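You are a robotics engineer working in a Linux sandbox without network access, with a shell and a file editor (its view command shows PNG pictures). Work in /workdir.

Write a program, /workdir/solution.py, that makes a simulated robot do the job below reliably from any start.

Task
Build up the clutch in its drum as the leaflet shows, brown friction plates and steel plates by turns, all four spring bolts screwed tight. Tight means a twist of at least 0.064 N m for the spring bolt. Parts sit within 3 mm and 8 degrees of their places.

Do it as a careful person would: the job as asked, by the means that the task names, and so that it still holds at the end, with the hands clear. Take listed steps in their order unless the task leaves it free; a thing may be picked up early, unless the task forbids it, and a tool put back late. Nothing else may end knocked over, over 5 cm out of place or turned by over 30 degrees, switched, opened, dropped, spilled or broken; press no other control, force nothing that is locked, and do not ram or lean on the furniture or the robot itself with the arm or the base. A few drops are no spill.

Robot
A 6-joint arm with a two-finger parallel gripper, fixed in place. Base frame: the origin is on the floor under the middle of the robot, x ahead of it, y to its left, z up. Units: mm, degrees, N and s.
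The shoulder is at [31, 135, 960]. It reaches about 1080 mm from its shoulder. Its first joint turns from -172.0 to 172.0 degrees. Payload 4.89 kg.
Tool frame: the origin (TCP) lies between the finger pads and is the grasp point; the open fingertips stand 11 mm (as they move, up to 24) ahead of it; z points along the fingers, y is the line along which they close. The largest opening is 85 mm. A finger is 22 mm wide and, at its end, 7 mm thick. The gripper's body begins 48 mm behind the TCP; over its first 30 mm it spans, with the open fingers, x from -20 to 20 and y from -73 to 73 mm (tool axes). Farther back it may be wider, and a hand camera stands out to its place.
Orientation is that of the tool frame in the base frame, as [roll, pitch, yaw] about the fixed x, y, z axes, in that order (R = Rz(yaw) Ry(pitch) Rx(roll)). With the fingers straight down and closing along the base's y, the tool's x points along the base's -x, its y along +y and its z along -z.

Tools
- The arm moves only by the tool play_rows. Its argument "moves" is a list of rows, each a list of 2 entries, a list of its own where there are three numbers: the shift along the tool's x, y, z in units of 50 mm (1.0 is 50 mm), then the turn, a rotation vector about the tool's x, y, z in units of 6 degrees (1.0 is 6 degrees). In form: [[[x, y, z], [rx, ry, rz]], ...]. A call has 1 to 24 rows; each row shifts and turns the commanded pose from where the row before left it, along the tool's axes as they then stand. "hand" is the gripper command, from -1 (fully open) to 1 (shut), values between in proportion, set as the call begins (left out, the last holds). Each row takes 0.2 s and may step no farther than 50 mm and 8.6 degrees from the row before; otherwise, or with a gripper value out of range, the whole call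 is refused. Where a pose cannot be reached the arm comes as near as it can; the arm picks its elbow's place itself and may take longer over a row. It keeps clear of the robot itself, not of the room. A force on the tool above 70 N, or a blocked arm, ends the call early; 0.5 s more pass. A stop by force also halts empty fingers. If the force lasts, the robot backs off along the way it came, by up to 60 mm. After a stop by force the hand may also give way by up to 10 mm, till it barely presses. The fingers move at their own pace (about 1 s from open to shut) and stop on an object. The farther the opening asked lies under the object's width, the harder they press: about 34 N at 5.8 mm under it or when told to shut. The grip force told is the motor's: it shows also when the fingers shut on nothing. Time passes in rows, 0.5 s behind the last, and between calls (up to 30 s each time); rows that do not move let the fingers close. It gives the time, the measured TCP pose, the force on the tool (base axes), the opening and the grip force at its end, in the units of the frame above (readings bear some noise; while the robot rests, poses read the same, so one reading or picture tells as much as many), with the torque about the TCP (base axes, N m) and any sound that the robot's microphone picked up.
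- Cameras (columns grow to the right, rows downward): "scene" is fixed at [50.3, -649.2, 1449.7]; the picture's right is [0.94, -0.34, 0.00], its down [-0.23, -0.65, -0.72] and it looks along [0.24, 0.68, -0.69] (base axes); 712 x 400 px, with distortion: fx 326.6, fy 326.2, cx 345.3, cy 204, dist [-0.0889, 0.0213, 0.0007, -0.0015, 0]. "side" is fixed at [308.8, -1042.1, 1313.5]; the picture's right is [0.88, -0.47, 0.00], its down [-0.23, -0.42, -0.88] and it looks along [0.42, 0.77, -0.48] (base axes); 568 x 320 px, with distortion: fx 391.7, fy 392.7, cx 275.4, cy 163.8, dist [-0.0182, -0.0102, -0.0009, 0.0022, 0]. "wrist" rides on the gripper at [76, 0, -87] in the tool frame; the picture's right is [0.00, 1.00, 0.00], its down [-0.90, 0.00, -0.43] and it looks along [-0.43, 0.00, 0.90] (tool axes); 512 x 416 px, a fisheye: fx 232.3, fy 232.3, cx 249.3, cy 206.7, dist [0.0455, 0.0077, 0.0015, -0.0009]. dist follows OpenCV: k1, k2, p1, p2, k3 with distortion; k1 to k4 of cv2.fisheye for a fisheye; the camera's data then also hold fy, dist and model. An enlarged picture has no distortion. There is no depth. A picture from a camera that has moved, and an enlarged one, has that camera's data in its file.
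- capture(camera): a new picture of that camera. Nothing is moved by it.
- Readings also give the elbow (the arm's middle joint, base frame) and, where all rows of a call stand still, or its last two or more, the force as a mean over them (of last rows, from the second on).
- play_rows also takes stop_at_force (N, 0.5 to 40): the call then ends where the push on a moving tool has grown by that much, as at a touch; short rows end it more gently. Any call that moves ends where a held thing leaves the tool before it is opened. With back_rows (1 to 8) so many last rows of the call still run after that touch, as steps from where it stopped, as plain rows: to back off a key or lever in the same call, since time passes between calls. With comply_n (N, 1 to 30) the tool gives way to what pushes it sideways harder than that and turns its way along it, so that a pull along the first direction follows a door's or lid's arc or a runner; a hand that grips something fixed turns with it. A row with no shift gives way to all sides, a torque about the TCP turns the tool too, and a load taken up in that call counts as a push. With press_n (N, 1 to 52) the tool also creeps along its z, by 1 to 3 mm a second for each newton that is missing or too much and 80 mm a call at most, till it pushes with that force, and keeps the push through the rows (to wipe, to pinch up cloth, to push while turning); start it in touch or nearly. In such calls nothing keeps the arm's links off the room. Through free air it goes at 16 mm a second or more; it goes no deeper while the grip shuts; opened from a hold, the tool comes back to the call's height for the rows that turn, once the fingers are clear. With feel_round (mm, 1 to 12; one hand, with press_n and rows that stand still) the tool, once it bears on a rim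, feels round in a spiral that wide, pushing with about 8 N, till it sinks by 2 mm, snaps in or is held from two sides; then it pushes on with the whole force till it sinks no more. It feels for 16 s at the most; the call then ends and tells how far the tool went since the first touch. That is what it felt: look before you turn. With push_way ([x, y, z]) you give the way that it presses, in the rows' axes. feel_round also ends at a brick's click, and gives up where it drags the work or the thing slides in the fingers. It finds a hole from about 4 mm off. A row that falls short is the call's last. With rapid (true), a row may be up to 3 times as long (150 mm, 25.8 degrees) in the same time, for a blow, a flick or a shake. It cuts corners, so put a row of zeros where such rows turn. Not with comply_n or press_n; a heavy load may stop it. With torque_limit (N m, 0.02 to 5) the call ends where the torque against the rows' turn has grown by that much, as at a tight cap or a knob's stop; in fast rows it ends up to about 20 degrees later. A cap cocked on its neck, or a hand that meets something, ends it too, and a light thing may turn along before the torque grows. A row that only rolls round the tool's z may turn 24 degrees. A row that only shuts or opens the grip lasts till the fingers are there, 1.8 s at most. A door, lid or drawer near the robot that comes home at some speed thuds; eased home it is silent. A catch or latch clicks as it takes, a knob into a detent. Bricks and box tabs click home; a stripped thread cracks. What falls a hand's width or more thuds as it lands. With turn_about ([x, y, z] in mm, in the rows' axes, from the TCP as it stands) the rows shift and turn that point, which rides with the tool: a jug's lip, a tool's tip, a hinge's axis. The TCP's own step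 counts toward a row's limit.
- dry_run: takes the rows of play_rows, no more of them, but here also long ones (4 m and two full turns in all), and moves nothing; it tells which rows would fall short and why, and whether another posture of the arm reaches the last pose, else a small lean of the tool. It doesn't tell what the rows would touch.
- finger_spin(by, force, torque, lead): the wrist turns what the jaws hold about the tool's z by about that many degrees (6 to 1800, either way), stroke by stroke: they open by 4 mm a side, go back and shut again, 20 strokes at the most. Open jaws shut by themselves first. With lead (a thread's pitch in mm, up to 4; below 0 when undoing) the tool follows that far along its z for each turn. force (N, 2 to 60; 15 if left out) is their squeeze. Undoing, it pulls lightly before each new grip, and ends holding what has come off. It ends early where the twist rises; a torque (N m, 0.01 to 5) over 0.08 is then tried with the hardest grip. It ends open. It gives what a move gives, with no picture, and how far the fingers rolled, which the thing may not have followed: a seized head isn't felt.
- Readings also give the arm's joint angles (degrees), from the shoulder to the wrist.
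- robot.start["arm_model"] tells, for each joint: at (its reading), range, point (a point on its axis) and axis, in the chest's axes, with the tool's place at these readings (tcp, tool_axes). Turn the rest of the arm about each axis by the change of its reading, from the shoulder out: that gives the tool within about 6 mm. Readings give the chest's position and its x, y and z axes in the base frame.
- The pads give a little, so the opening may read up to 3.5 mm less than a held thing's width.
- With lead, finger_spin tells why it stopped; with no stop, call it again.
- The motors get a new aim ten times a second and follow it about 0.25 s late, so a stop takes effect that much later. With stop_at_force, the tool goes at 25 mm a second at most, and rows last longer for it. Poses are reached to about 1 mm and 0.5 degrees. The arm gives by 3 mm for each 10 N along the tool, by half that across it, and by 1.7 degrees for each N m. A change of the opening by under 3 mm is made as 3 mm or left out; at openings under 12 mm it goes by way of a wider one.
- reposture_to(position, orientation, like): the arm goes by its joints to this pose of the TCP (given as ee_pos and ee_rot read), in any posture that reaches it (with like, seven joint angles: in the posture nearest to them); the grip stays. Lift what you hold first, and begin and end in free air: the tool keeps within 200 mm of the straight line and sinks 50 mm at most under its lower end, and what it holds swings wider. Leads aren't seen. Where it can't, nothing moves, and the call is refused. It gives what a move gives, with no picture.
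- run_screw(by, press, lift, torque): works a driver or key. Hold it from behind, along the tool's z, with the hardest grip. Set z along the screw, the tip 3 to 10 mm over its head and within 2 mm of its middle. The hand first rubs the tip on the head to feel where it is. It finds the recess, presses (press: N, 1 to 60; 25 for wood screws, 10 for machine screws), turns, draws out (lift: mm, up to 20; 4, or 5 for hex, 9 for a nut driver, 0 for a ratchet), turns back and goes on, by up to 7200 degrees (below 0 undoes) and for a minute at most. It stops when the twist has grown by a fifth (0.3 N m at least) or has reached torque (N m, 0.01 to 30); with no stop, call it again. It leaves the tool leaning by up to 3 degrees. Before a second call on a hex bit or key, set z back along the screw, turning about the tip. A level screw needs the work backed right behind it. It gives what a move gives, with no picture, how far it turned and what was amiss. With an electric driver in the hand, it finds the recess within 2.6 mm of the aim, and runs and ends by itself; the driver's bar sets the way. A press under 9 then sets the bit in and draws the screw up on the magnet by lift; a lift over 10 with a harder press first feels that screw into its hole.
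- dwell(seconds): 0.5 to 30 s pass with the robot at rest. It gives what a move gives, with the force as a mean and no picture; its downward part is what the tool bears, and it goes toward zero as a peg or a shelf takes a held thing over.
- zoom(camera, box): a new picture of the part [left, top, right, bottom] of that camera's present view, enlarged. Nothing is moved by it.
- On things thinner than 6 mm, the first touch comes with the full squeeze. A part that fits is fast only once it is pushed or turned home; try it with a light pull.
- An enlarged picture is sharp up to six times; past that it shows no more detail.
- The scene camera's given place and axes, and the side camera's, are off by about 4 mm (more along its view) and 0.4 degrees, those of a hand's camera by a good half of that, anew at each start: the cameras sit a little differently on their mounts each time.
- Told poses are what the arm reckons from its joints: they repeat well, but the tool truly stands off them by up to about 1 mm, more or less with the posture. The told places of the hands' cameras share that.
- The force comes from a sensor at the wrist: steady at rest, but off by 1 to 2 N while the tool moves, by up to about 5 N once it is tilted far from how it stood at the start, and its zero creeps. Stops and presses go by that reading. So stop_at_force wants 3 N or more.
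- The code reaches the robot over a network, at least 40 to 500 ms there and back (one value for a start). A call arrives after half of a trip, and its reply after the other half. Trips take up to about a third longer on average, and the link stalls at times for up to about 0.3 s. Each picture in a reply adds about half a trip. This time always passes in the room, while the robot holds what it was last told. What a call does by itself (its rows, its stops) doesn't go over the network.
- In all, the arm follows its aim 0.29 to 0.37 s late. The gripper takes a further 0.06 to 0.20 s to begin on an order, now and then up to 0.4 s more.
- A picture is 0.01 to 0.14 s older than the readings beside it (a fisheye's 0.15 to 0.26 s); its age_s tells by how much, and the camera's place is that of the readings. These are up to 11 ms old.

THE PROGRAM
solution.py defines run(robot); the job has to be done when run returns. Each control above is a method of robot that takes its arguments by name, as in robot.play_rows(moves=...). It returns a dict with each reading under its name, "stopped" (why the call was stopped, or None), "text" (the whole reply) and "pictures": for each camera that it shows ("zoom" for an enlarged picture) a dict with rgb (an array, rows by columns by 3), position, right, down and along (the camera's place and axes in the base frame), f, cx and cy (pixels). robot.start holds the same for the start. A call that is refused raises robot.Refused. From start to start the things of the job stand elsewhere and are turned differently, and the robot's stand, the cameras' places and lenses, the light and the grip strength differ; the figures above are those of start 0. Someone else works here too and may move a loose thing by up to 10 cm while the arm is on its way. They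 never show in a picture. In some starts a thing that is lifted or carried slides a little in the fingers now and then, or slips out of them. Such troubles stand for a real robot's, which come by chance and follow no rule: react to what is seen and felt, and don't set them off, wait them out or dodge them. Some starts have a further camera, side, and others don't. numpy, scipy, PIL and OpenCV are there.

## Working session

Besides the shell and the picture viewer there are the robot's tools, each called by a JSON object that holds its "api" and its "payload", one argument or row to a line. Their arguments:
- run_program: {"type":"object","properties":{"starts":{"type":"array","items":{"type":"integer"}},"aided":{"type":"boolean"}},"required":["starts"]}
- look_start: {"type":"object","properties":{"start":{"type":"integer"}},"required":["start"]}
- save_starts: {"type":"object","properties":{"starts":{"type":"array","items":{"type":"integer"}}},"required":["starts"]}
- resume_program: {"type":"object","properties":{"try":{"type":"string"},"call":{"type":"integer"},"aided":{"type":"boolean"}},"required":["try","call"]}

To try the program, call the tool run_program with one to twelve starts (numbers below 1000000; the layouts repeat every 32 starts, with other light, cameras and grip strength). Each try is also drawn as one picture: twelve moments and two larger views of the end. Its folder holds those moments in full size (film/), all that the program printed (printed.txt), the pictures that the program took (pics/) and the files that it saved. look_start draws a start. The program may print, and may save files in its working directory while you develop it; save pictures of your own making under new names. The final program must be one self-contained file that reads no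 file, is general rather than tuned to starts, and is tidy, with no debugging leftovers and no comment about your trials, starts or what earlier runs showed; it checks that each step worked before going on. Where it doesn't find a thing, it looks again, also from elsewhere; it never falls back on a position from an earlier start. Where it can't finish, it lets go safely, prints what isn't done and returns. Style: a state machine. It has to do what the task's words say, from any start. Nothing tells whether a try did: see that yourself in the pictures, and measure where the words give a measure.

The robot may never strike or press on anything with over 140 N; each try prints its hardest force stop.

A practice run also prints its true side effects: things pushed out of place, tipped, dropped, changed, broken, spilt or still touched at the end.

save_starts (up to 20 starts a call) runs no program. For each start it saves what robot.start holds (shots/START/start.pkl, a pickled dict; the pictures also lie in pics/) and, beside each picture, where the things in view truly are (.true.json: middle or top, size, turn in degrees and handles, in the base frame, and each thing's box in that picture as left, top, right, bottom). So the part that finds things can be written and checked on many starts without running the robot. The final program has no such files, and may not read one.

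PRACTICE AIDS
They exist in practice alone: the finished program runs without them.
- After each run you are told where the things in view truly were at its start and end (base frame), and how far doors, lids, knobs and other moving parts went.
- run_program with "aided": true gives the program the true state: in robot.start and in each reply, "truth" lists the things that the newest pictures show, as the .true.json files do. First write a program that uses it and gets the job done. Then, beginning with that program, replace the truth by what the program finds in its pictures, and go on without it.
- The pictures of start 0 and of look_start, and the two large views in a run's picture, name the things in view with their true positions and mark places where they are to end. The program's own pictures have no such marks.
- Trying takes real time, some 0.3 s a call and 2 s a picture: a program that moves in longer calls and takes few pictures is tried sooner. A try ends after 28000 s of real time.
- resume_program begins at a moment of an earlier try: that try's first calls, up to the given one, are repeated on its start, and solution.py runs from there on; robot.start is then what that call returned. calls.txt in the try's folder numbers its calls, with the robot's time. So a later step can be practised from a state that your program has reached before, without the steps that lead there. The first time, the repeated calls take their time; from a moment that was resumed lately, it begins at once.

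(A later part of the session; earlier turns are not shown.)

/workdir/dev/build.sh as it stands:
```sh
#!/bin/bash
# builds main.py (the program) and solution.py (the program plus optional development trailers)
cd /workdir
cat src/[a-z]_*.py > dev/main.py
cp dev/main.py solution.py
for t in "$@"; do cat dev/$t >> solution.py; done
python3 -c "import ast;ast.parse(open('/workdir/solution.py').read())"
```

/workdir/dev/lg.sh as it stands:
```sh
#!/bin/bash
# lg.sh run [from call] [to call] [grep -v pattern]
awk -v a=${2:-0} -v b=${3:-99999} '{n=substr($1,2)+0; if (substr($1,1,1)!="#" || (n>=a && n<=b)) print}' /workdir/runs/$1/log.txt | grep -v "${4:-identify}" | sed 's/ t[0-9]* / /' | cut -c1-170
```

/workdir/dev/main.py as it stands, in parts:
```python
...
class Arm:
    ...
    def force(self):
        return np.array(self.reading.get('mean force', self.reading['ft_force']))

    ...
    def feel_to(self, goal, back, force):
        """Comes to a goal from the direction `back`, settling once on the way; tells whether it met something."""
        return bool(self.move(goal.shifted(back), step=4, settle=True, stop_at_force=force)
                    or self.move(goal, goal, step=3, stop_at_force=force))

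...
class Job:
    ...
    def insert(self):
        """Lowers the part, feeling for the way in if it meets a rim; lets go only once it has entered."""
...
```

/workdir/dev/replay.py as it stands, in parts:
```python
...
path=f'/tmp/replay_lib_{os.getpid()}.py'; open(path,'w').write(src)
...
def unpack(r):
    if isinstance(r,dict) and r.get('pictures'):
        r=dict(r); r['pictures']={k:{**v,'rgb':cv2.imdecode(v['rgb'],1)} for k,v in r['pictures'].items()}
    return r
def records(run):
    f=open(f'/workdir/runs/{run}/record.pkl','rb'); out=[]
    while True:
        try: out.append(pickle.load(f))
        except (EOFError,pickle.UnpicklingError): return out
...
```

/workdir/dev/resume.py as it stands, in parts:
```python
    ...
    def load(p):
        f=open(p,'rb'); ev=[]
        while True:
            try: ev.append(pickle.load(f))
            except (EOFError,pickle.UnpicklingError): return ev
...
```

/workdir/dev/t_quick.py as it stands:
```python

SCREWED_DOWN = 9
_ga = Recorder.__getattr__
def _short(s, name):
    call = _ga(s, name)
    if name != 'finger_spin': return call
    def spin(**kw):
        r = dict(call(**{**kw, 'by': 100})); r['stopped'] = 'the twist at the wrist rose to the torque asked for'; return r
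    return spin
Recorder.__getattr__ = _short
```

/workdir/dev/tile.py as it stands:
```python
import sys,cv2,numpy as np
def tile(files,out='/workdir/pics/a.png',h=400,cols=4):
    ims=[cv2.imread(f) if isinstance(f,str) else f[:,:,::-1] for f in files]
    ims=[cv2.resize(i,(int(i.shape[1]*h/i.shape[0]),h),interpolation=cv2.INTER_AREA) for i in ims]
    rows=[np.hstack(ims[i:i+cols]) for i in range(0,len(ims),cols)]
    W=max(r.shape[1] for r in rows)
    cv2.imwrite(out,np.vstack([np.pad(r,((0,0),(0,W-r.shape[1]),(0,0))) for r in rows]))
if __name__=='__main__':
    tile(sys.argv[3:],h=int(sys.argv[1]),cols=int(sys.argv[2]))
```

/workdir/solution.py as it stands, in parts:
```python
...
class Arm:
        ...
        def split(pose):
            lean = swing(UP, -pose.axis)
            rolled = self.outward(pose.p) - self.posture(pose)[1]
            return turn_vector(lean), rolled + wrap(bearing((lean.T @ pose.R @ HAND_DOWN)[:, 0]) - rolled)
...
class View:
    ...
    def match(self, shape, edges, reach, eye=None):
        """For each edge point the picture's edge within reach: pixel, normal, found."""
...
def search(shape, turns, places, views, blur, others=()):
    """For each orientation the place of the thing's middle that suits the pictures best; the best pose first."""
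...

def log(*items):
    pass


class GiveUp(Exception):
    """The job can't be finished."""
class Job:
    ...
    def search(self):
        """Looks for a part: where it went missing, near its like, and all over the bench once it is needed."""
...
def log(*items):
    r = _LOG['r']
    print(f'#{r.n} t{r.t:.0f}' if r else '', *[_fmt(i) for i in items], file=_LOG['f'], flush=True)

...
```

```bash
cd /workdir; cat dev/resume.py; cat dev/t_s1.py; python3 dev/resume.py 043_start320:73:choose 043_start333:688:search 043_start325:814:choose; dev/build.sh t_dev.py t_quick.py t_res.py t_s1.py
```

```text
"""resume.py run:call[:state] ...: writes dev/t_res.py, which restores the job at the last state begun by that call"""
import sys,pickle,base64
out=[]
for arg in sys.argv[1:]:
    run,call,*name=arg.split(':')
    def load(p):
        f=open(p,'rb'); ev=[]
        while True:
            try: ev.append(pickle.load(f))
            except (EOFError,pickle.UnpicklingError): return ev
    e=[e for e in load(f'/workdir/runs/{run}/events.pkl') if e[0]=='state' and e[2]<=int(call) and (not name or e[1]==name[0])][-1]
    rec=load(f'/workdir/runs/{run}/record.pkl'); r=[x[2] for x in rec[1:e[2]+1] if isinstance(x[2],dict) and 'time_s' in x[2]][-1]
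    out.append((r['time_s'],e[1],base64.b64encode(e[3])))
    print(run,'state',e[1],'call',e[2],'time',r['time_s'])
open('/workdir/dev/t_res.py','w').write(f'\n_RESUME = {out!r}\n')

_choose3 = Job.choose
def _until3(self):
    first = self.__dict__.setdefault('first_step', len(self.bench.fitted))
    return None if len(self.bench.fitted) > first + (first > 14) * 3 else _choose3(self)
Job.choose = _until3
043_start320 state choose call 73 time 160.0
043_start333 state search call 686 time 1578.0
043_start325 state choose call 814 time 1938.0
```

{"api": "resume_program", "payload": {
  "try": "043_start333",
  "call": 686
}}

```text
start 333: the program ran to its end; ended at 1728 s after 55 calls; force stops 0; side effects: none; picture: runs/050_start333/film.png
truly, at the start (base frame, mm): bronze thrust washer middle [710.0, -136.0, 758.0], turned -90.0 degrees; clutch hub middle [729.0, -34.0, 765.0], turned -96.0 degrees; brown friction plate middle [741.0, 277.0, 759.0], turned -87.0 degrees; steel plate middle [916.0, -349.0, 758.0], turned -73.0 degrees; brown friction plate middle [748.0, 127.0, 759.0], turned -77.0 degrees; steel plate middle [942.0, -497.0, 758.0], turned -59.0 degrees; brown friction plate middle [901.0, 284.0, 759.0], turned -67.0 degrees; steel plate middle [784.0, -524.0, 758.0], turned -45.0 degrees; brown friction plate middle [907.0, 134.0, 759.0], turned -57.0 degrees; pressure plate middle [898.0, -375.0, 769.0], turned 50.0 degrees; blue clutch spring middle [862.0, -50.0, 759.0], turned -47.0 degrees; blue clutch spring middle [797.0, -157.0, 760.0], turned -123.0 degrees; blue clutch spring middle [955.0, -221.0, 751.0], turned -117.0 degrees; blue clutch spring middle [755.0, -226.0, 760.0], turned -90.0 degrees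; spring bolt middle [755.0, -136.0, 765.0], turned -90.0 degrees; spring bolt middle [755.0, -181.0, 765.0], turned -90.0 degrees
truly, at the end (base frame, mm): bronze thrust washer middle [920.0, -115.0, 781.0], turned -121.0 degrees; clutch hub middle [920.0, -115.0, 807.0], turned -91.0 degrees; brown friction plate middle [920.0, -115.0, 799.0], turned -120.0 degrees; steel plate middle [920.0, -115.0, 801.0], turned -91.0 degrees; brown friction plate middle [920.0, -115.0, 804.0], turned -90.0 degrees; steel plate middle [920.0, -115.0, 796.0], turned -60.0 degrees; brown friction plate middle [920.0, -115.0, 788.0], turned -90.0 degrees; steel plate middle [920.0, -115.0, 790.0], turned -60.0 degrees; brown friction plate middle [920.0, -115.0, 793.0], turned -90.0 degrees; pressure plate middle [920.0, -116.0, 816.0], turned -90.0 degrees; blue clutch spring middle [938.0, -134.0, 821.0], turned 124.0 degrees; blue clutch spring middle [902.0, -133.0, 821.0], turned -10.0 degrees; blue clutch spring middle [902.0, -97.0, 821.0], turned -94.0 degrees; blue clutch spring middle [939.0, -97.0, 821.0], turned -23.0 degrees; spring bolt middle [938.0, -134.0, 839.0], turned 148.0 degrees; spring bolt middle [902.0, -97.0, 839.0], turned 147.0 degrees
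The clutch is built up and its four bolts are tight.
```

{"api": "resume_program", "payload": {
  "try": "043_start325",
  "call": 814
}}

```text
start 325: the program ran to its end; ended at 2122 s after 73 calls; force stops 0; side effects: none; picture: runs/051_start325/film.png
truly, at the start (base frame, mm): bronze thrust washer middle [710.0, -186.0, 758.0], turned -90.0 degrees; clutch hub middle [752.0, -82.0, 765.0], turned -93.0 degrees; brown friction plate middle [764.0, 239.0, 759.0], turned -95.0 degrees; steel plate middle [968.0, -469.0, 758.0], turned -102.0 degrees; brown friction plate middle [750.0, 89.0, 759.0], turned -85.0 degrees; steel plate middle [918.0, -610.0, 758.0], turned -88.0 degrees; brown friction plate middle [923.0, 224.0, 759.0], turned -75.0 degrees; steel plate middle [767.0, -557.0, 758.0], turned -74.0 degrees; brown friction plate middle [910.0, 75.0, 759.0], turned -65.0 degrees; pressure plate middle [779.0, -507.0, 769.0], turned -12.0 degrees; blue clutch spring middle [800.0, -186.0, 760.0], turned -90.0 degrees; blue clutch spring middle [831.0, -240.0, 760.0], turned 128.0 degrees; blue clutch spring middle [861.0, -294.0, 751.0], turned -71.0 degrees; blue clutch spring middle [755.0, -276.0, 760.0], turned -90.0 degrees; spring bolt middle [755.0, -186.0, 765.0], turned -90.0 degrees; spring bolt middle [755.0, -231.0, 765.0], turned -90.0 degrees
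truly, at the end (base frame, mm): bronze thrust washer middle [920.0, -165.0, 781.0], turned -176.0 degrees; clutch hub middle [920.0, -165.0, 807.0], turned -91.0 degrees; brown friction plate middle [920.0, -165.0, 793.0], turned -120.0 degrees; steel plate middle [920.0, -166.0, 790.0], turned -91.0 degrees; brown friction plate middle [920.0, -165.0, 804.0], turned -90.0 degrees; steel plate middle [919.0, -165.0, 796.0], turned -150.0 degrees; brown friction plate middle [920.0, -165.0, 788.0], turned -90.0 degrees; steel plate middle [920.0, -166.0, 801.0], turned -61.0 degrees; brown friction plate middle [920.0, -165.0, 799.0], turned -90.0 degrees; pressure plate middle [920.0, -165.0, 816.0], turned -1.0 degrees; blue clutch spring middle [938.0, -184.0, 821.0], turned 33.0 degrees; blue clutch spring middle [902.0, -183.0, 821.0], turned -23.0 degrees; blue clutch spring middle [938.0, -148.0, 821.0], turned -9.0 degrees; blue clutch spring middle [902.0, -147.0, 821.0], turned -128.0 degrees; spring bolt middle [901.0, -183.0, 839.0], turned 149.0 degrees; spring bolt middle [938.0, -147.0, 839.0], turned 151.0 degrees
The clutch is built up and its four bolts are tight.
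```

{"api": "resume_program", "payload": {
  "try": "043_start320",
  "call": 73
}}

```text
start 320: the program ran to its end; ended at 732 s after 133 calls; force stops 0; side effects: none; picture: runs/052_start320/film.png
truly, at the start (base frame, mm): bronze thrust washer middle [610.0, -236.0, 758.0], turned -90.0 degrees; clutch hub middle [626.0, -127.0, 765.0], turned -94.0 degrees; brown friction plate middle [692.0, 204.0, 759.0], turned -98.0 degrees; steel plate middle [826.0, -452.0, 758.0], turned -85.0 degrees; brown friction plate middle [669.0, 56.0, 759.0], turned -88.0 degrees; steel plate middle [821.0, -602.0, 758.0], turned -71.0 degrees; brown friction plate middle [850.0, 180.0, 759.0], turned -78.0 degrees; steel plate middle [661.0, -597.0, 758.0], turned -57.0 degrees; brown friction plate middle [828.0, 32.0, 759.0], turned -68.0 degrees; pressure plate middle [792.0, -446.0, 769.0], turned 18.0 degrees; blue clutch spring middle [719.0, -252.0, 760.0], turned 173.0 degrees; blue clutch spring middle [759.0, -274.0, 759.0], turned 72.0 degrees; blue clutch spring middle [813.0, -329.0, 751.0], turned 178.0 degrees; blue clutch spring middle [655.0, -326.0, 760.0], turned -90.0 degrees; spring bolt middle [655.0, -236.0, 765.0], turned -90.0 degrees; spring bolt middle [655.0, -281.0, 765.0], turned -90.0 degrees
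truly, at the end (base frame, mm): bronze thrust washer middle [820.0, -215.0, 781.0], turned -75.0 degrees; clutch hub middle [626.0, -127.0, 765.0], turned -94.0 degrees; brown friction plate middle [692.0, 204.0, 759.0], turned -98.0 degrees; steel plate middle [826.0, -452.0, 758.0], turned -85.0 degrees; brown friction plate middle [669.0, 56.0, 759.0], turned -88.0 degrees; steel plate middle [821.0, -602.0, 758.0], turned -71.0 degrees; brown friction plate middle [850.0, 180.0, 759.0], turned -78.0 degrees; steel plate middle [661.0, -597.0, 758.0], turned -57.0 degrees; brown friction plate middle [828.0, 32.0, 759.0], turned -68.0 degrees; pressure plate middle [792.0, -446.0, 769.0], turned 18.0 degrees; blue clutch spring middle [719.0, -256.0, 760.0], turned 171.0 degrees; blue clutch spring middle [759.0, -274.0, 759.0], turned 72.0 degrees; blue clutch spring middle [813.0, -329.0, 751.0], turned 178.0 degrees; blue clutch spring middle [655.0, -328.0, 760.0], turned -91.0 degrees; spring bolt middle [656.0, -238.0, 765.0], turned -91.0 degrees; spring bolt middle [655.0, -283.0, 765.0], turned -91.0 degrees
```

```bash
cd /workdir; dev/lg.sh 052_start320 | cut -c1-160 | head -70; echo; dev/lg.sh 050_start333 | cut -c1-150 | head -30
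```

```text
#5 locate <washer [718.8 -220.0 747.7] y-0 t24.1> [1.1 0.3 4.1] 1.00
#5 choose <washer [718.8 -220.0 747.7] y-0 t24.1> True 83.44
#8 locate <washer [718.8 -219.8 748.1] y-0 t24.2> [-0.0 0.1 0.3] 1.00
#8 grasp lean 8.18 entry 15 cost 34.80 flush
#12 down False 3.07 [-0.3 -0.5 3.1]
#14 flush [-0.2 -0.3 0.7] [-0.1 -0.1 -0.3] [-0.4 -0.1 2.6] [0.3 -0.3 0.4]
#15 gripped 6.40 0.00
#17 choose <washer [718.8 -219.8 748.1] y-0 t24.2> True 84.27
#20 locate <washer [719.2 -222.9 748.4] y-1 t24.9> [0.4 -3.1 0.3] 1.00
#20 grasp lean 7.57 entry 15 cost 36.40 flush
#25 down False 3.11 [-0.5 0.6 3.2]
#27 flush [-0.3 0.7 1.0] [0.3 -0.2 0.3] [-1.1 0.1 2.7] [-0.4 -1.5 -0.1]
#28 gripped 7.00 0.40
#30 choose <washer [719.2 -222.9 748.4] y-1 t24.9> True 59.66
#33 locate <washer [719.4 -220.6 747.8] y0 t23.9> [0.3 2.4 -0.6] 1.00
#33 grasp lean 20.07 entry -1.50 cost 24.80 flush
#38 down False 3.95 [0.2 0.7 4.0]
#40 flush [-0.0 0.8 2.2] [-0.1 -0.0 -0.2] [-0.7 -0.2 4.6] [0.5 0.3 0.4]
#41 gripped 8.00 0.00
#42 aside 4.22 P[608.4 -237.0 757.6][0.0 0.0 -13.4]
#44 held washer [2.7 -0.2 -0.2] [0.9 -1.1 -0.9] 0.08
#44 slid [2.8 -1.6 -8.0] [-2.0 22.3 3.0] 0.29
#44 dropped None P[607.6 -235.7 822.3][31.5 153.3 -6.8]
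#57 locate <washer [719.5 -220.4 747.7] y0 t23.9> [0.9 0.8 3.1] 1.00
#57 choose <washer [719.5 -220.4 747.7] y0 t23.9> True 92.83
#60 locate <washer [719.0 -220.0 748.0] y0 t24.5> [-0.5 0.4 0.3] 1.00
#60 grasp lean 29.29 entry -1.50 cost 26.40 flush
#66 down False 3.03 [-0.7 0.1 3.2]
#68 flush [-0.1 0.7 2.2] [-0.3 0.1 -0.1] [-1.0 0.1 6.0] [1.1 -0.7 1.2]
#69 gripped 8.00 0.10
#70 aside 6.44 P[608.4 -237.0 757.6][0.0 0.0 176.6]
#73 held washer [-0.0 0.9 -0.1] [-0.0 0.0 -0.0] 0.15
#73 slid [9.1 0.4 8.1] [-0.0 8.1 -0.0] 0.12
#73 dropped None P[612.7 -237.9 821.3][-30.3 -145.3 -8.0]
#86 locate <washer [719.5 -220.1 747.4] y-0 t23.4> [1.0 0.7 3.2] 0.99
#86 choose <washer [719.5 -220.1 747.4] y-0 t23.4> True 101.98
#89 locate <washer [719.3 -219.9 747.6] y-0 t24.0> [-0.2 0.2 0.2] 1.00
#89 grasp lean 26.29 entry -1.50 cost 26.40 flush
#94 down False 2.72 [-0.1 0.2 2.9]
#96 flush [-0.2 0.7 2.4] [-0.1 -0.2 -0.4] [-0.3 -0.1 3.4] [0.9 -0.2 0.8]
#97 gripped 7.70 0.00
#98 aside 6.56 P[608.4 -237.0 757.6][0.0 0.0 -13.4]
#100 held washer [-0.4 0.7 -0.2] [0.3 -1.3 -0.4] 0.12
#100 slid [-9.2 -0.3 -5.0] [0.3 10.2 -0.4] 0.39
#100 dropped None P[603.8 -235.3 820.8][29.5 145.2 -8.3]
#113 locate <washer [719.1 -220.6 747.8] y0 t24.1> [0.9 0.8 2.8] 1.00
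#113 choose <washer [719.1 -220.6 747.8] y0 t24.1> False 79.83
#116 locate <washer [719.0 -220.5 748.0] y0 t24.1> [-0.1 0.1 0.2] 0.99
#116 grasp lean 9.83 entry 43 cost 6.80 
#120 down False 0.38 [0.2 -0.3 0.4]
#121 gripped 38.10 24.00
#122 carry 3.00 [818.7 -215.8 799.6]
#124 held washer [-0.4 -0.3 0.6] [-0.1 -0.1 0.1] 1.00
#124 place [-0.4 0.1 -0.0] 0.85
#126 insert False 0.27 [0.6 -0.1 0.3] [-0.7 -0.5 0.0]
#133 verify washer [-0.2 -0.1 -0.1] 1.68 0.00 1.00
#133 cpu 484.67

#18 on clutch <bolt [899.0 -153.1 817.5] y-64 t52.8> 0.59
#18 choose <bolt [899.0 -153.1 817.5] y-64 t52.8> False 32.50
#23 locate <bolt [898.9 -152.8 817.8] y-62 t53.5> [-0.2 0.3 0.3] 0.75
#23 grasp lean 14.42 entry 30 cost 16.00 
#27 down False 0.35 [0.9 0.1 0.3]
#28 gripped 20.70 33.80
#29 carry 20.18 [937.0 -97.4 826.3]
#31 held bolt [1.1 -0.1 0.1] [0.0 1.6 1.6] 0.77
#31 place [0.0 0.0 0.0] 0.00
#33 insert True 6.22 [0.4 0.0 6.2] [-0.9 -0.3 -0.5]
#35 felt [1.6 -0.9 0.0] [-1.9 -1.7 -0.4]
#42 verify bolt [0.2 0.0 0.6] 2.47 119.12 0.79
#46 on head False [-0.6 0.2 0.3]
#47 spin TWIST 100.00 [1.1 1.3 0.3]
#54 screwed [0.2 -0.4 5.7] 2.39 0.72
#54 hub 90.09 0.00
#55 cpu 78.86
```

```bash
cd /workdir; ls runs/049_start352; cat dev/replay.py | head -70; python3 -m pyflakes --version; python3 -m pycodestyle --version; python3 --version
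```

```text
calls.txt
events.pkl
film
film.png
log.txt
pics
printed.txt
record.pkl
solution.py
"""replays a recorded try offline against the present sources; stops at the record's end or at a differing call"""
import sys,pickle,subprocess,glob,numpy as np,cv2,types,json
sys.path.insert(0,'/workdir/dev')
src=''.join(open(f).read() for f in sorted(glob.glob('/workdir/src/[a-z]_*.py')))+open('/workdir/dev/t_dev.py').read()
import os
path=f'/tmp/replay_lib_{os.getpid()}.py'; open(path,'w').write(src)
L=types.ModuleType('L'); L.__file__=path; sys.modules['L']=L; exec(compile(src,path,'exec'),L.__dict__)
from tile import tile
class End(BaseException): pass
def unpack(r):
    if isinstance(r,dict) and r.get('pictures'):
        r=dict(r); r['pictures']={k:{**v,'rgb':cv2.imdecode(v['rgb'],1)} for k,v in r['pictures'].items()}
    return r
def records(run):
    f=open(f'/workdir/runs/{run}/record.pkl','rb'); out=[]
    while True:
        try: out.append(pickle.load(f))
        except (EOFError,pickle.UnpicklingError): return out
class Replay:
    class Refused(Exception): pass
    def __init__(s,run,until=1e9):
        s.rec=records(run); s.start=unpack(s.rec[0]); s.n=0; s.t=0; s.until=until
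    def __getattr__(s,name):
        def call(**kw):
            if s.n+1>=len(s.rec) or s.n>=s.until: raise End('end of record')
            n,k,r=s.rec[s.n+1]
            if n!=name: raise End(f'call {s.n+1}: {name} instead of {n}')
            s.n+=1
            if isinstance(r,str): raise s.Refused(r)
            s.t=r.get('time_s',s.t)
            return unpack(r)
        return call
VIEWS=[]
_look=L.Camera.look
def look(self,*a):
    v=_look(self,*a); VIEWS.append(v); del VIEWS[:-40]; return v
L.Camera.look=look
JOBS=[]
_init=L.Job.__init__
def init(self,r): JOBS.append(self); _init(self,r)
L.Job.__init__=init
def replay(run,until=1e9,quiet=False,events=False):
    L._LOG['e']=open(f'/workdir/runs/{run}/events.pkl','wb') if events else None
    r=Replay(run,until); L._LOG['r']=r; L._LOG['f']=open('/dev/null','w') if quiet else sys.stdout; VIEWS.clear()
    try: L._run(r)
    except End as e:
        if not quiet: print('stopped:',e)
    L._LOG['f']=sys.stdout
    return JOBS[-1]
def draw(view,things,scale=2,others=None,blue=False,dot=1):
    im=view.image if not blue else np.dstack([view.blue]*3)*0.6+view.image*0.4
    im=cv2.resize(im.clip(0,255).astype(np.uint8),None,fx=scale,fy=scale,interpolation=cv2.INTER_CUBIC)
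    for t in things:
        shape,pose=t
        e=L.visible_edges(shape,pose,view,[o for o in (things if others is None else others) if o is not t and tuple(o)[0] is not L.RACK])
        if not len(e): continue
        e=L.placed(e,pose)
        px,n,f=view.match(shape,e,3.0)
        p=view.pixels(e[:,:3]); ok=f&(abs(((px-p)*n).sum(1))<max(1,(0.5 if shape is L.SPRING else 0.25)/view.grain(pose.p)))
        for q,k in zip(p,ok):
            cv2.circle(im,tuple(((q+0.5)*scale*16-8).astype(int).tolist()),int(12*scale*dot),(0,255,0) if k else (255,0,0),-1,cv2.LINE_AA,4)
    return im
def truth_of(n):
    T={}
    for f in glob.glob(f'/workdir/shots/{n%32}/pics/*.true.json'):
        for x in json.load(open(f))['things']: T[(x['name'],tuple(x['centre']))]=x
    return list(T.values())
def crop(v,things,p,r,size=300,others=(),blue=False,scale=3):
    p=np.array(p,float); im=draw(v,things,scale,others,blue,max(0.6,2.2*2*r/v.grain(p)/size))
    c=(v.pixels(p)+0.5)*scale-0.5; s=r/v.grain(p)*scale; h=size/2
Python 3.13.15
python3.13: No module named pyflakes
python3.13: No module named pycodestyle
```

```bash
cd /workdir; cat > /tmp/moved.py <<'E'
import sys,re,glob,json,numpy as np
def truth_of(n):
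    T={}
    for f in glob.glob(f'/workdir/shots/{n%32}/pics/*.true.json'):
        for x in json.load(open(f))['things']: T[(x['name'],tuple(x['centre']))]=x
    return list(T.values())
key={'washer':'washer','hub':'hub','friction':'friction','steel':'steel','pressure':'pressure','spring':'clutch spring'}
for d in sorted(glob.glob('runs/0[34][0-9]_start*')):
    if d[5:8] not in ('031','035','049'): continue
    n=int(d.split('start')[1]); T=truth_of(n); out=[]
    txt=open(d+'/log.txt').read().splitlines(); dirty=set()
    for l in txt:
        m=re.match(r'#(\d+) t\d+ locate <(\w+) \[([-\d. ]+)\].*> \[([-\d. ]+)\] ([\d.]+)',l)
        if m:
            k=m[2]; p=np.array(m[3].split(),float); last=k
            if k in key and k not in dirty:
                c=[np.hypot(*(np.array(x['centre'][:2])-p[:2])) for x in T if key[k] in x['name']]
                if c and min(c)>7: out.append(f'#{m[1]} {k} {min(c):.0f}mm share {m[5]}')
        if ' dropped ' in l or ' aside ' in l: dirty.add(last)
    if out: print(d,out)
E
python3 /tmp/moved.py
cat > dev/unused.py <<'E'
"""lists names that are set and never read, and long lines"""
import ast,sys,collections
src=open(sys.argv[1]).read(); tree=ast.parse(src)
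loads=collections.Counter(n.id for n in ast.walk(tree) if isinstance(n,ast.Name) and isinstance(n.ctx,ast.Load))
attrs=collections.Counter(n.attr for n in ast.walk(tree) if isinstance(n,ast.Attribute) and isinstance(n.ctx,ast.Load))
for n in tree.body:
    names=[]
    if isinstance(n,(ast.FunctionDef,ast.ClassDef)): names=[n.name]
    if isinstance(n,ast.Assign): names=[x.id for t in n.targets for x in ast.walk(t) if isinstance(x,ast.Name)]
    if isinstance(n,(ast.Import,ast.ImportFrom)): names=[a.asname or a.name for a in n.names]
    for x in names:
        if not loads[x]: print('unused global',x)
for n in ast.walk(tree):
    if isinstance(n,ast.ClassDef):
        for m in n.body:
            if isinstance(m,ast.FunctionDef) and not m.name.startswith('__') and not attrs[m.name]: print('unused method',n.name,m.name)
    if isinstance(n,ast.Attribute) and isinstance(n.ctx,ast.Store) and not attrs[n.attr]: print('unused attr',n.attr,n.lineno)
    if isinstance(n,ast.FunctionDef):
        st={x.id for x in ast.walk(n) if isinstance(x,ast.Name) and isinstance(x.ctx,ast.Store)}|{a.arg for a in n.args.args}
        ld={x.id for x in ast.walk(n) if isinstance(x,ast.Name) and isinstance(x.ctx,ast.Load)}
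        for x in st-ld-{'_','self'}: print('unused local',n.name,x)
L=[len(l) for l in src.splitlines()]
print('lines',len(L),'over 120:',sum(x>120 for x in L),'over 130:',sum(x>130 for x in L),'max',max(L))
E
cat > dev/final.py <<'E'
"""writes solution.py: the sources without their log lines"""
import re,glob,ast
src=''.join(open(f).read() for f in sorted(glob.glob('/workdir/src/[a-z]_*.py')))
src=src.replace("def log(*items):\n    pass\n\n\n","")
src=re.sub(r"(?m)^ +log\(.*\)\n","",src)
assert not re.search(r"(?<![.\w])log\(",src)
ast.parse(src)
open('/workdir/solution.py','w').write(src)
E
python3 dev/final.py; python3 dev/unused.py solution.py
```

```text
runs/049_start352 ['#344 spring 60mm share 1.00']
runs/049_start356 ['#309 spring 8mm share 1.00']
unused global run
unused method Arm force
unused local blobs count
unused local choose cost
unused local carry cost
unused local insert stopped
unused local screw stopped
lines 1937 over 120: 58 over 130: 20 max 156
```

```bash
cd /workdir; grep -n "spring" runs/049_start352/log.txt | cut -c1-150 | head -50; grep "steel" runs/049_start352/log.txt | awk '{n=substr($1,2)+0; if (n>104 && n<260) print}' | grep -v "held\|verify" | cut -c1-150
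```

```text
36:#30 t79 identify [759.6 -275.4 759.6] <spring [759.7 -275.3 759.3] y-5 t1.3> 0.88 2
37:#30 t79 identify [654.6 -331.4 759.6] <spring [655.7 -327.5 759.7] y-6 t1.1> 0.98 2
38:#30 t79 identify [720.6 -254.4 759.6] <spring [719.9 -253.5 760.1] y-6 t1.2> 0.99 2
47:#34 t94 identify [811.6 -333.4 759.6] <spring [814.3 -330.4 750.7] y-8 t1.5> 0.95 2
174:#269 t655 choose <spring [655.7 -327.5 759.7] y-6 t1.1> False 0.06
175:#275 t685 locate <spring [655.6 -327.3 759.4] y-8 t0.6> [-0.1 0.2 -0.3] 1.00
180:#283 t705 held spring [0.1 -1.1 0.7] [0.4 -0.1 -0.0] 0.83
184:#294 t744 verify spring [0.6 0.5 0.1] 1.11 0.11 1.00
186:#294 t744 choose <spring [719.9 -253.5 760.1] y-6 t1.2> False 0.19
187:#299 t768 locate <spring [719.8 -253.3 760.1] y-5 t0.4> [-0.1 0.2 -0.0] 0.98
192:#307 t786 held spring [0.4 -0.9 0.5] [0.2 -0.7 0.0] 0.87
195:#316 t805 verify spring [0.7 -0.2 0.1] 0.54 -0.05 1.00
197:#316 t805 choose <spring [814.3 -330.4 750.7] y-8 t1.5> False 0.28
198:#321 t827 locate <spring [814.0 -330.1 750.3] y-8 t0.3> [-0.3 0.3 -0.4] 1.00
202:#329 t845 choose <spring [814.0 -330.1 750.3] y-8 t0.3> False 0.62
203:#334 t868 locate <spring [814.0 -330.1 750.3] y-8 t0.3> [-0.0 0.0 0.0] 0.00
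204:#334 t868 again <spring [814.0 -330.1 750.3] y-8 t0.3> 0.00
205:#339 t880 identify [757.0 -345.1 759.6] <spring [755.5 -347.1 750.5] y9 t0.2> 0.93 2
206:#339 t880 choose <spring [755.5 -347.1 750.5] y9 t0.2> False 0.05
207:#344 t902 locate <spring [755.8 -347.0 750.5] y9 t0.2> [0.3 0.1 0.0] 1.00
212:#353 t924 held spring [-0.2 -0.7 -0.3] [0.5 -0.6 -0.0] 0.77
216:#364 t949 verify spring [-1.0 -0.3 0.3] 1.03 0.97 0.96
218:#364 t949 choose <spring [759.7 -275.3 759.3] y-5 t1.3> False 5.94
219:#369 t970 locate <spring [759.5 -275.0 758.9] y-7 t0.3> [-0.3 0.3 -0.4] 0.99
224:#377 t1003 held spring [-0.4 -1.1 -0.2] [0.1 0.3 -0.0] 0.79
228:#388 t1030 verify spring [0.1 -0.7 0.3] 0.32 0.01 0.99
#113 t280 identify [661.4 -598.1 757.6] <steel [661.6 -597.7 757.0] y3 t0.2> 1.00 2
#113 t280 choose <steel [821.1 -603.9 758.0] y19 t0.5> False 10.52
#116 t293 locate <steel [821.4 -603.3 757.3] y19 t0.2> [0.3 0.5 -0.7] 0.99
#153 t379 choose <steel [661.6 -597.7 757.0] y3 t0.2> False 12.85
#156 t390 locate <steel [661.5 -597.5 757.1] y3 t0.3> [-0.1 0.2 0.2] 1.00
#207 t510 choose <steel [826.3 -453.9 757.4] y5 t0.1> False 2.49
#210 t515 locate <steel [826.6 -453.3 756.9] y5 t0.3> [0.2 0.6 -0.5] 1.00
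```

```bash
cd /workdir; dev/lg.sh 049_start352 316 345 | cut -c1-150; cat > /tmp/v.py <<'E'
import sys; sys.path.insert(0,'dev')
from replay import *
rec=records('049_start352')
ims=[]
for n in range(317,345):
    name,kw,r=rec[n]
    if name=='zoom':
        im=unpack(r)['pictures']['zoom']['rgb']; im=cv2.resize(im,(300,300)); cv2.putText(im,f'#{n}',(4,18),0,0.6,(255,255,0),2); ims.append(im)
    elif 324<n<331: print(n,kw.get('hand'),kw.get('stop_at_force'),r['ee_pos'],r['opening'],r['ft_force'],r['stopped'])
while len(ims)%4: ims.append(ims[0]*0)
cv2.imwrite('/tmp/moved.png',np.vstack([np.hstack(ims[i:i+4]) for i in range(0,len(ims),4)])[...,::-1])
E
python3 /tmp/v.py
```

```text
#316 verify spring [0.7 -0.2 0.1] 0.54 -0.05 1.00
#316 hub -0.08 0.89
#316 choose <spring [814.3 -330.4 750.7] y-8 t1.5> False 0.28
#321 locate <spring [814.0 -330.1 750.3] y-8 t0.3> [-0.3 0.3 -0.4] 1.00
#321 grasp lean 0.33 entry 28 cost 0.00 
#326 down False -0.29 [0.2 0.6 -0.3]
#327 gripped 12.70 0.10
#329 choose <spring [814.0 -330.1 750.3] y-8 t0.3> False 0.62
#334 locate <spring [814.0 -330.1 750.3] y-8 t0.3> [-0.0 0.0 0.0] 0.00
#334 again <spring [814.0 -330.1 750.3] y-8 t0.3> 0.00
#339 choose <spring [755.5 -347.1 750.5] y9 t0.2> False 0.05
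#344 locate <spring [755.8 -347.0 750.5] y9 t0.2> [0.3 0.1 0.0] 1.00
#344 grasp lean 0.20 entry 28 cost 0.00 
325 None 5 [813.8, -330.5, 791.7] 27.6 [0.4, -0.2, 0.5] None
326 None 5 [814.1, -329.4, 772.9] 27.6 [0.3, -0.3, 1.1] None
327 0.6941176470588235 None [814.1, -329.4, 772.9] 12.7 [0.3, -0.2, 1.0] None
328 0.3411764705882353 None [814.1, -329.4, 772.9] 27.6 [0.4, -0.2, 1.1] None
329 None None [814.3, -328.4, 843.3] 27.6 [0.6, -0.2, 0.3] None
330 -0.41176470588235303 None [814.1, -328.5, 843.1] 59.5 [0.8, -0.4, 0.4] None
```

View /tmp/moved.png

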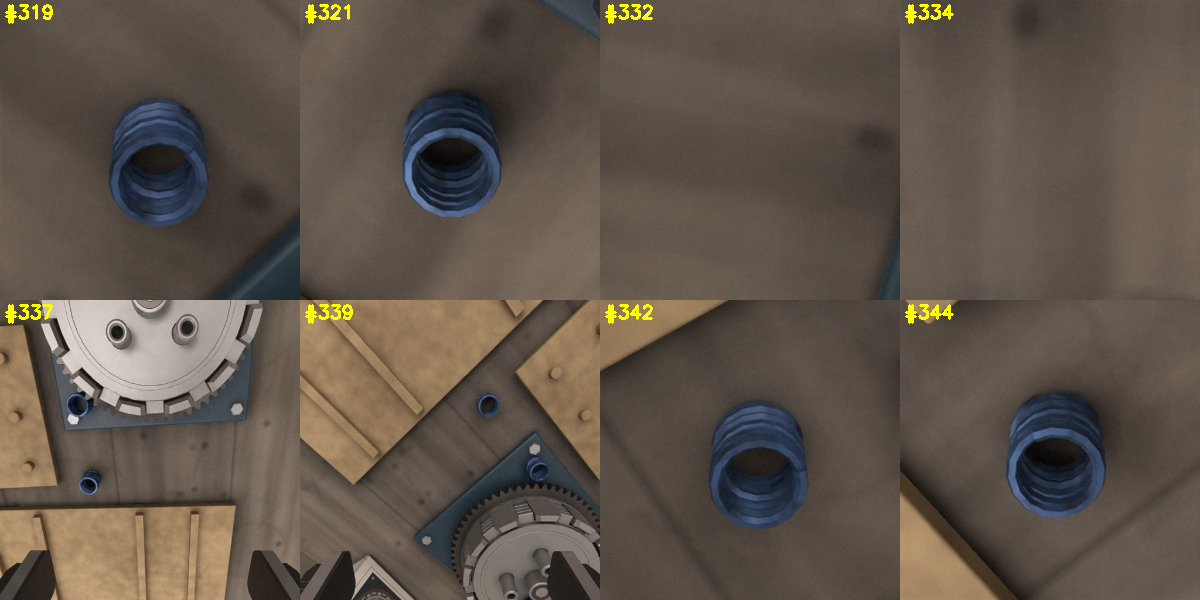

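```bash
cd /workdir; cp -r src /tmp/src_before_tidy; cp solution.py /tmp/final_before_tidy.py; grep -n "" src/*.py | awk -F: '{l=$0; sub(/^[^:]*:[^:]*:/,"",l); if (length(l)>120 && l !~ /^ *log\(/) print $1":"$2":"l}' | sed 's/^src\///'
```

```text
b_shapes.py:151:            edges[:, 6] = -shade * np.sign((np.cross(edges[:, :3] - self.middle, edges[:, 3:6]) * (eye - edges[:, :3])).sum(1))
b_shapes.py:199:    return Shape('friction plate', [around(24, pad + groove), around(12, [tab])], lumps, 30, band(45.3, 54.3, z), (1.5, -1.5, 0))
b_shapes.py:220:    edges = [arc(FLANGE_RADIUS, FLANGE_TOP, 32), chain((top + neck) / 2, 3, True), chain(foot, 2, True), arc(2.7, 0.2, 8)]
b_shapes.py:252:POST = Shape('post', [arc(3.1, -1.1, 20, shade=1), arc(POST_RADIUS - 0.1, -0.9, 24)], [cylinder(POST_RADIUS - 0.2, -20, -1.3)])
c_arm.py:27:    body = [box((-20, 20), (-42, 42), (-60, -80)), box((-38, 38), (-42, 42), (-78, -260)), box((-57, -30), (-19, 19), (-82, -200))]
c_arm.py:55:        return Pose(self.reading['ee_pos'], Rotation.from_euler('xyz', self.reading['ee_rot'], degrees=True).as_matrix())
d_vision.py:34:        """Learns its error and colour cast from views of the empty drum; returns the drum's pose and how well it fits."""
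d_vision.py:145:        return -field[..., 0] * (along[..., 0] ** 2 - along[..., 1] ** 2) - field[..., 1] * 2 * along[..., 0] * along[..., 1]
d_vision.py:204:        step = -np.linalg.solve(slopes.T @ (slopes * weights[:, None]) + np.diag(prior), slopes.T @ (weights * r) + prior * x)
d_vision.py:220:        matches = [view.match(shape, placed(e, pose), reach, view.told @ error) for (view, e, _), reach in zip(seen, reaches)]
d_vision.py:224:            return np.concatenate([((view.pixels(pose(e[:, :3]), view.told @ error) - pixels) * normal).sum(1)[found] / max(1, fine / grain)
d_vision.py:283:        scores.append(sum(cv2.filter2D(field[..., i], -1, kernel[..., i], borderType=cv2.BORDER_CONSTANT) for i in (0, 1)))
d_vision.py:323:            turns += [about_z(way) @ turn([0, tilt, 0]) @ about_z(spin) for way in range(0, 360, 20) for spin in spins[::2]]
d_vision.py:328:    """Searches, and fits the likeliest poses of each tilt; a fit that rests on a small part of the edges counts for less."""
d_vision.py:331:        seen = max(len(visible_edges(shape, pose, view, others)) / len(shape.seen_from(pose.inv(view.eye.p))) for view in views)
e_bench.py:70:        return [thing for thing in self.things if thing not in but and apart(thing.middle, p) < distance + thing.shape.radius]
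e_bench.py:100:        With each come the views to judge it by, the turns to try, and how far off it may be across and along the first view.
e_bench.py:108:        found = [sighting for z in levels for sighting in sightings(shape, views, at_height(centre, self.top + z), half, yaws, 10)]
e_bench.py:113:                turns = [about_z(pose.yaw + yaw) for yaw in range(0, shape.period, 90)] if board else resting_turns(shape)
e_bench.py:114:                spots.append((spot, sorted(views, key=lambda view: view.grain(spot) / (in_view(shape, spot, view) + 0.01) ** 2), turns, 5, 10))
e_bench.py:121:        return [(spot, [view] + [v for v in views if v is not view], [R @ about_z(spin) for R in turns for spin in spins_of(shape)], 4, 40)
e_bench.py:128:        mask = view.without([thing for thing in self.near(centre, 1.5 * half) if thing.shape in accounted], view.clear, 2)
e_bench.py:146:        return any(np.linalg.norm((thing.middle - p) * [1, 1, 0.3]) < 10 for thing in self.things if thing.shape not in SMALL)
e_bench.py:151:        for spot, seen, turns, wide, deep in (self.leaning_spots if leaning else self.spots)(shape, views, centre, half):
e_bench.py:172:        floor = max([self.top + DRUM_FLOOR] + [thing.pose.p[2] + 4 for thing in self.fitted if thing.shape not in SMALL])
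e_bench.py:182:            pose, share = best_fit(shape, resting_turns(shape), places, views, step, [4, 4, 6, 15, 15, 15], [self.drum] + self.fitted)
f_grips.py:43:        for cost, below, room in [(0, depth + 0.5 + 2 * sine, 9), (2, depth, 5)] + [(20, 0, 5)] * (abs(lean) >= flush_from):
f_grips.py:96:        return by_hole + list(wall_grips(shape, range(0, 360, 15), [lean for lean in within(48, 8) if abs(lean) > 8], 9, 19, 7))
f_grips.py:106:        grips = shaft_grips(range(0, 360, 90) if direct else every, [0] if direct else within(32, 4), 16, 20.8, 0, [(0, 8), (1, 5)])
f_grips.py:118:    by_flange = list(shaft_grips(every, within(40, 8) if direct else within(144, 6), SHANK + 1.25, 21, 0, [(0, 4.5), (3, 3)], 8))
f_grips.py:124:               for grip in shaft_grips([closing], within(12, 6), 20, HEAD_WIDTH, 0, [(0, 2.5), (3, 1.5)], abs(wrap(closing - 30, 60)) / 6)]
f_grips.py:147:        least = min(np.linalg.norm(self.tall[:, None] - wrist, axis=2).min(), wrist[:, 2].min() - self.top - RAIL_TOP) - 70
f_grips.py:149:                    BENCH_END - abs(self.from_drum(tool(CAMERA_HOUSING.corners))[:, 1]).max(), self.gap(CAMERA_HOUSING, tool))
f_grips.py:156:        """How far a small thing at a place would lie from all that stands up round it, the tall things counting more."""
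f_grips.py:182:    """The best grip on a part as it lies, unlike the tool poses that were tried before: (cost, grip), or (inf, None)."""
g_job.py:118:        return [self.view_from(self.pointing_at(centre, distance, way), centre, radius) for way in (yaw, yaw - np.copysign(100, yaw))]
g_job.py:156:        return level(at_height(drum.p if shape is FRICTION else hub.p, hub.p[2] + plates), drum.yaw if shape is FRICTION else hub.yaw)
g_job.py:165:            seen, share = fit(HUB, hub.pose, views, [0.2, 0.2, 0.05, 0.05, 0.05, 3], 2.0, [t for t in self.clutch if t is not hub])
g_job.py:188:        return [(cost, level(final.p + UP * rise, final.yaw + yaw)) for cost, rise in rises for yaw in range(0, 360, step)]
g_job.py:193:        bare = [p + [x, y, 0] for p in self.bare_top for x, y in ((0, 0), (20, 0), (0, 20), (0, -20))[:4 if small else 1]]
g_job.py:197:            spots = itertools.product((-52, 52), (-100, 0, 100)) if shape is WASHER else itertools.product((-80, 80), (-75, 75))
g_job.py:200:        others = np.vstack([thing.pose(thing.shape.skin[::5]) for thing in bench.things if thing is not part and thing.shape not in (RACK, KIT)])
g_job.py:229:                     for sighting in sightings(DRUM, [view], view.on_plane(centre, centre[2] + rise), 230, range(0, 90, 3), 1)]
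g_job.py:285:        kin = [thing.middle for thing in bench.loose + bench.fixed if thing.shape in ((KIT,) if shape in SMALL else (PRESSURE, shape))]
g_job.py:289:        stations = [frame([x, y, 0]) for x in np.linspace(-200, 30, rows) for y in np.linspace(-REACH_ALONG, REACH_ALONG, columns)]
g_job.py:309:        self.bench.discover_on_clutch(shape, [self.view_from(self.pointing_at(centre, 100, yaw), centre, 90) for yaw in ALL_ROUND])
g_job.py:321:            plans = [(*self.plan(thing, aside, least), thing) for thing in things if not aside or self.places_aside(thing)]
g_job.py:336:        """What may be taken next, the best first: the things, whether to put them aside, and the room that the hand needs."""
g_job.py:353:        for part.pose in [part.pose] + [part.pose @ Pose(UP * SPRING_LENGTH, turn([180, 0, 0]))] * (part.shape is SPRING):
g_job.py:371:            pose, share = max((pose, share), identify(shape, part.middle, views, resting_turns(shape), 9, 8, others), key=lambda found: found[1])
g_job.py:475:        spread = {SPRING: [0.7, 0.4, 0.7, 0.5, 2, 0.5], BOLT: [0.7, 0.4, 0.7, 0.2, 0.2 if self.part.pose.tilt < 1 else 2, 4]}.get(shape, [2, 1, 2, 2, 3, 3])
g_job.py:495:            extra, seat = plan_release(arm, Surroundings(arm, self.bench, p), self.grip, self.in_hand, self.seats_aside(p))
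g_job.py:502:        if self.grip.inside and not self.measure_held(self.camera.look((arm.pose @ self.in_hand).p, part.shape.radius + 14)):
g_job.py:550:        seat = min((seat for _, seat in self.seats()), key=lambda seat: np.linalg.norm(seat.R - self.seat.R) + abs(seat.p[2] - self.seat.p[2]) / 100)
g_job.py:566:            arm.reading = self.robot.play_rows(moves=[STILL] * 2, press_n=8, feel_round=2.5, push_way=(arm.aim.R.T @ -UP).tolist())
g_job.py:583:        across, over, tilt = {WASHER: (2.5, 0.65, 5), SPRING: (2.6, 2.5, 8), BOLT: (3.0, 3.0, 12)}.get(shape, (2.8, 1.5, 2))
g_job.py:601:            other, better = identify(shape, expected(shape.middle) + UP * 20, views, resting_turns(shape), 12, 22, self.clutch)
g_job.py:629:        arm.move(*[Pose(centre + 0.08 * i * heading(50 * i), hand_down(yaw + 2 * np.sin(i / 3))) for i in range(22)], Pose(centre, hand_down(yaw)))
```

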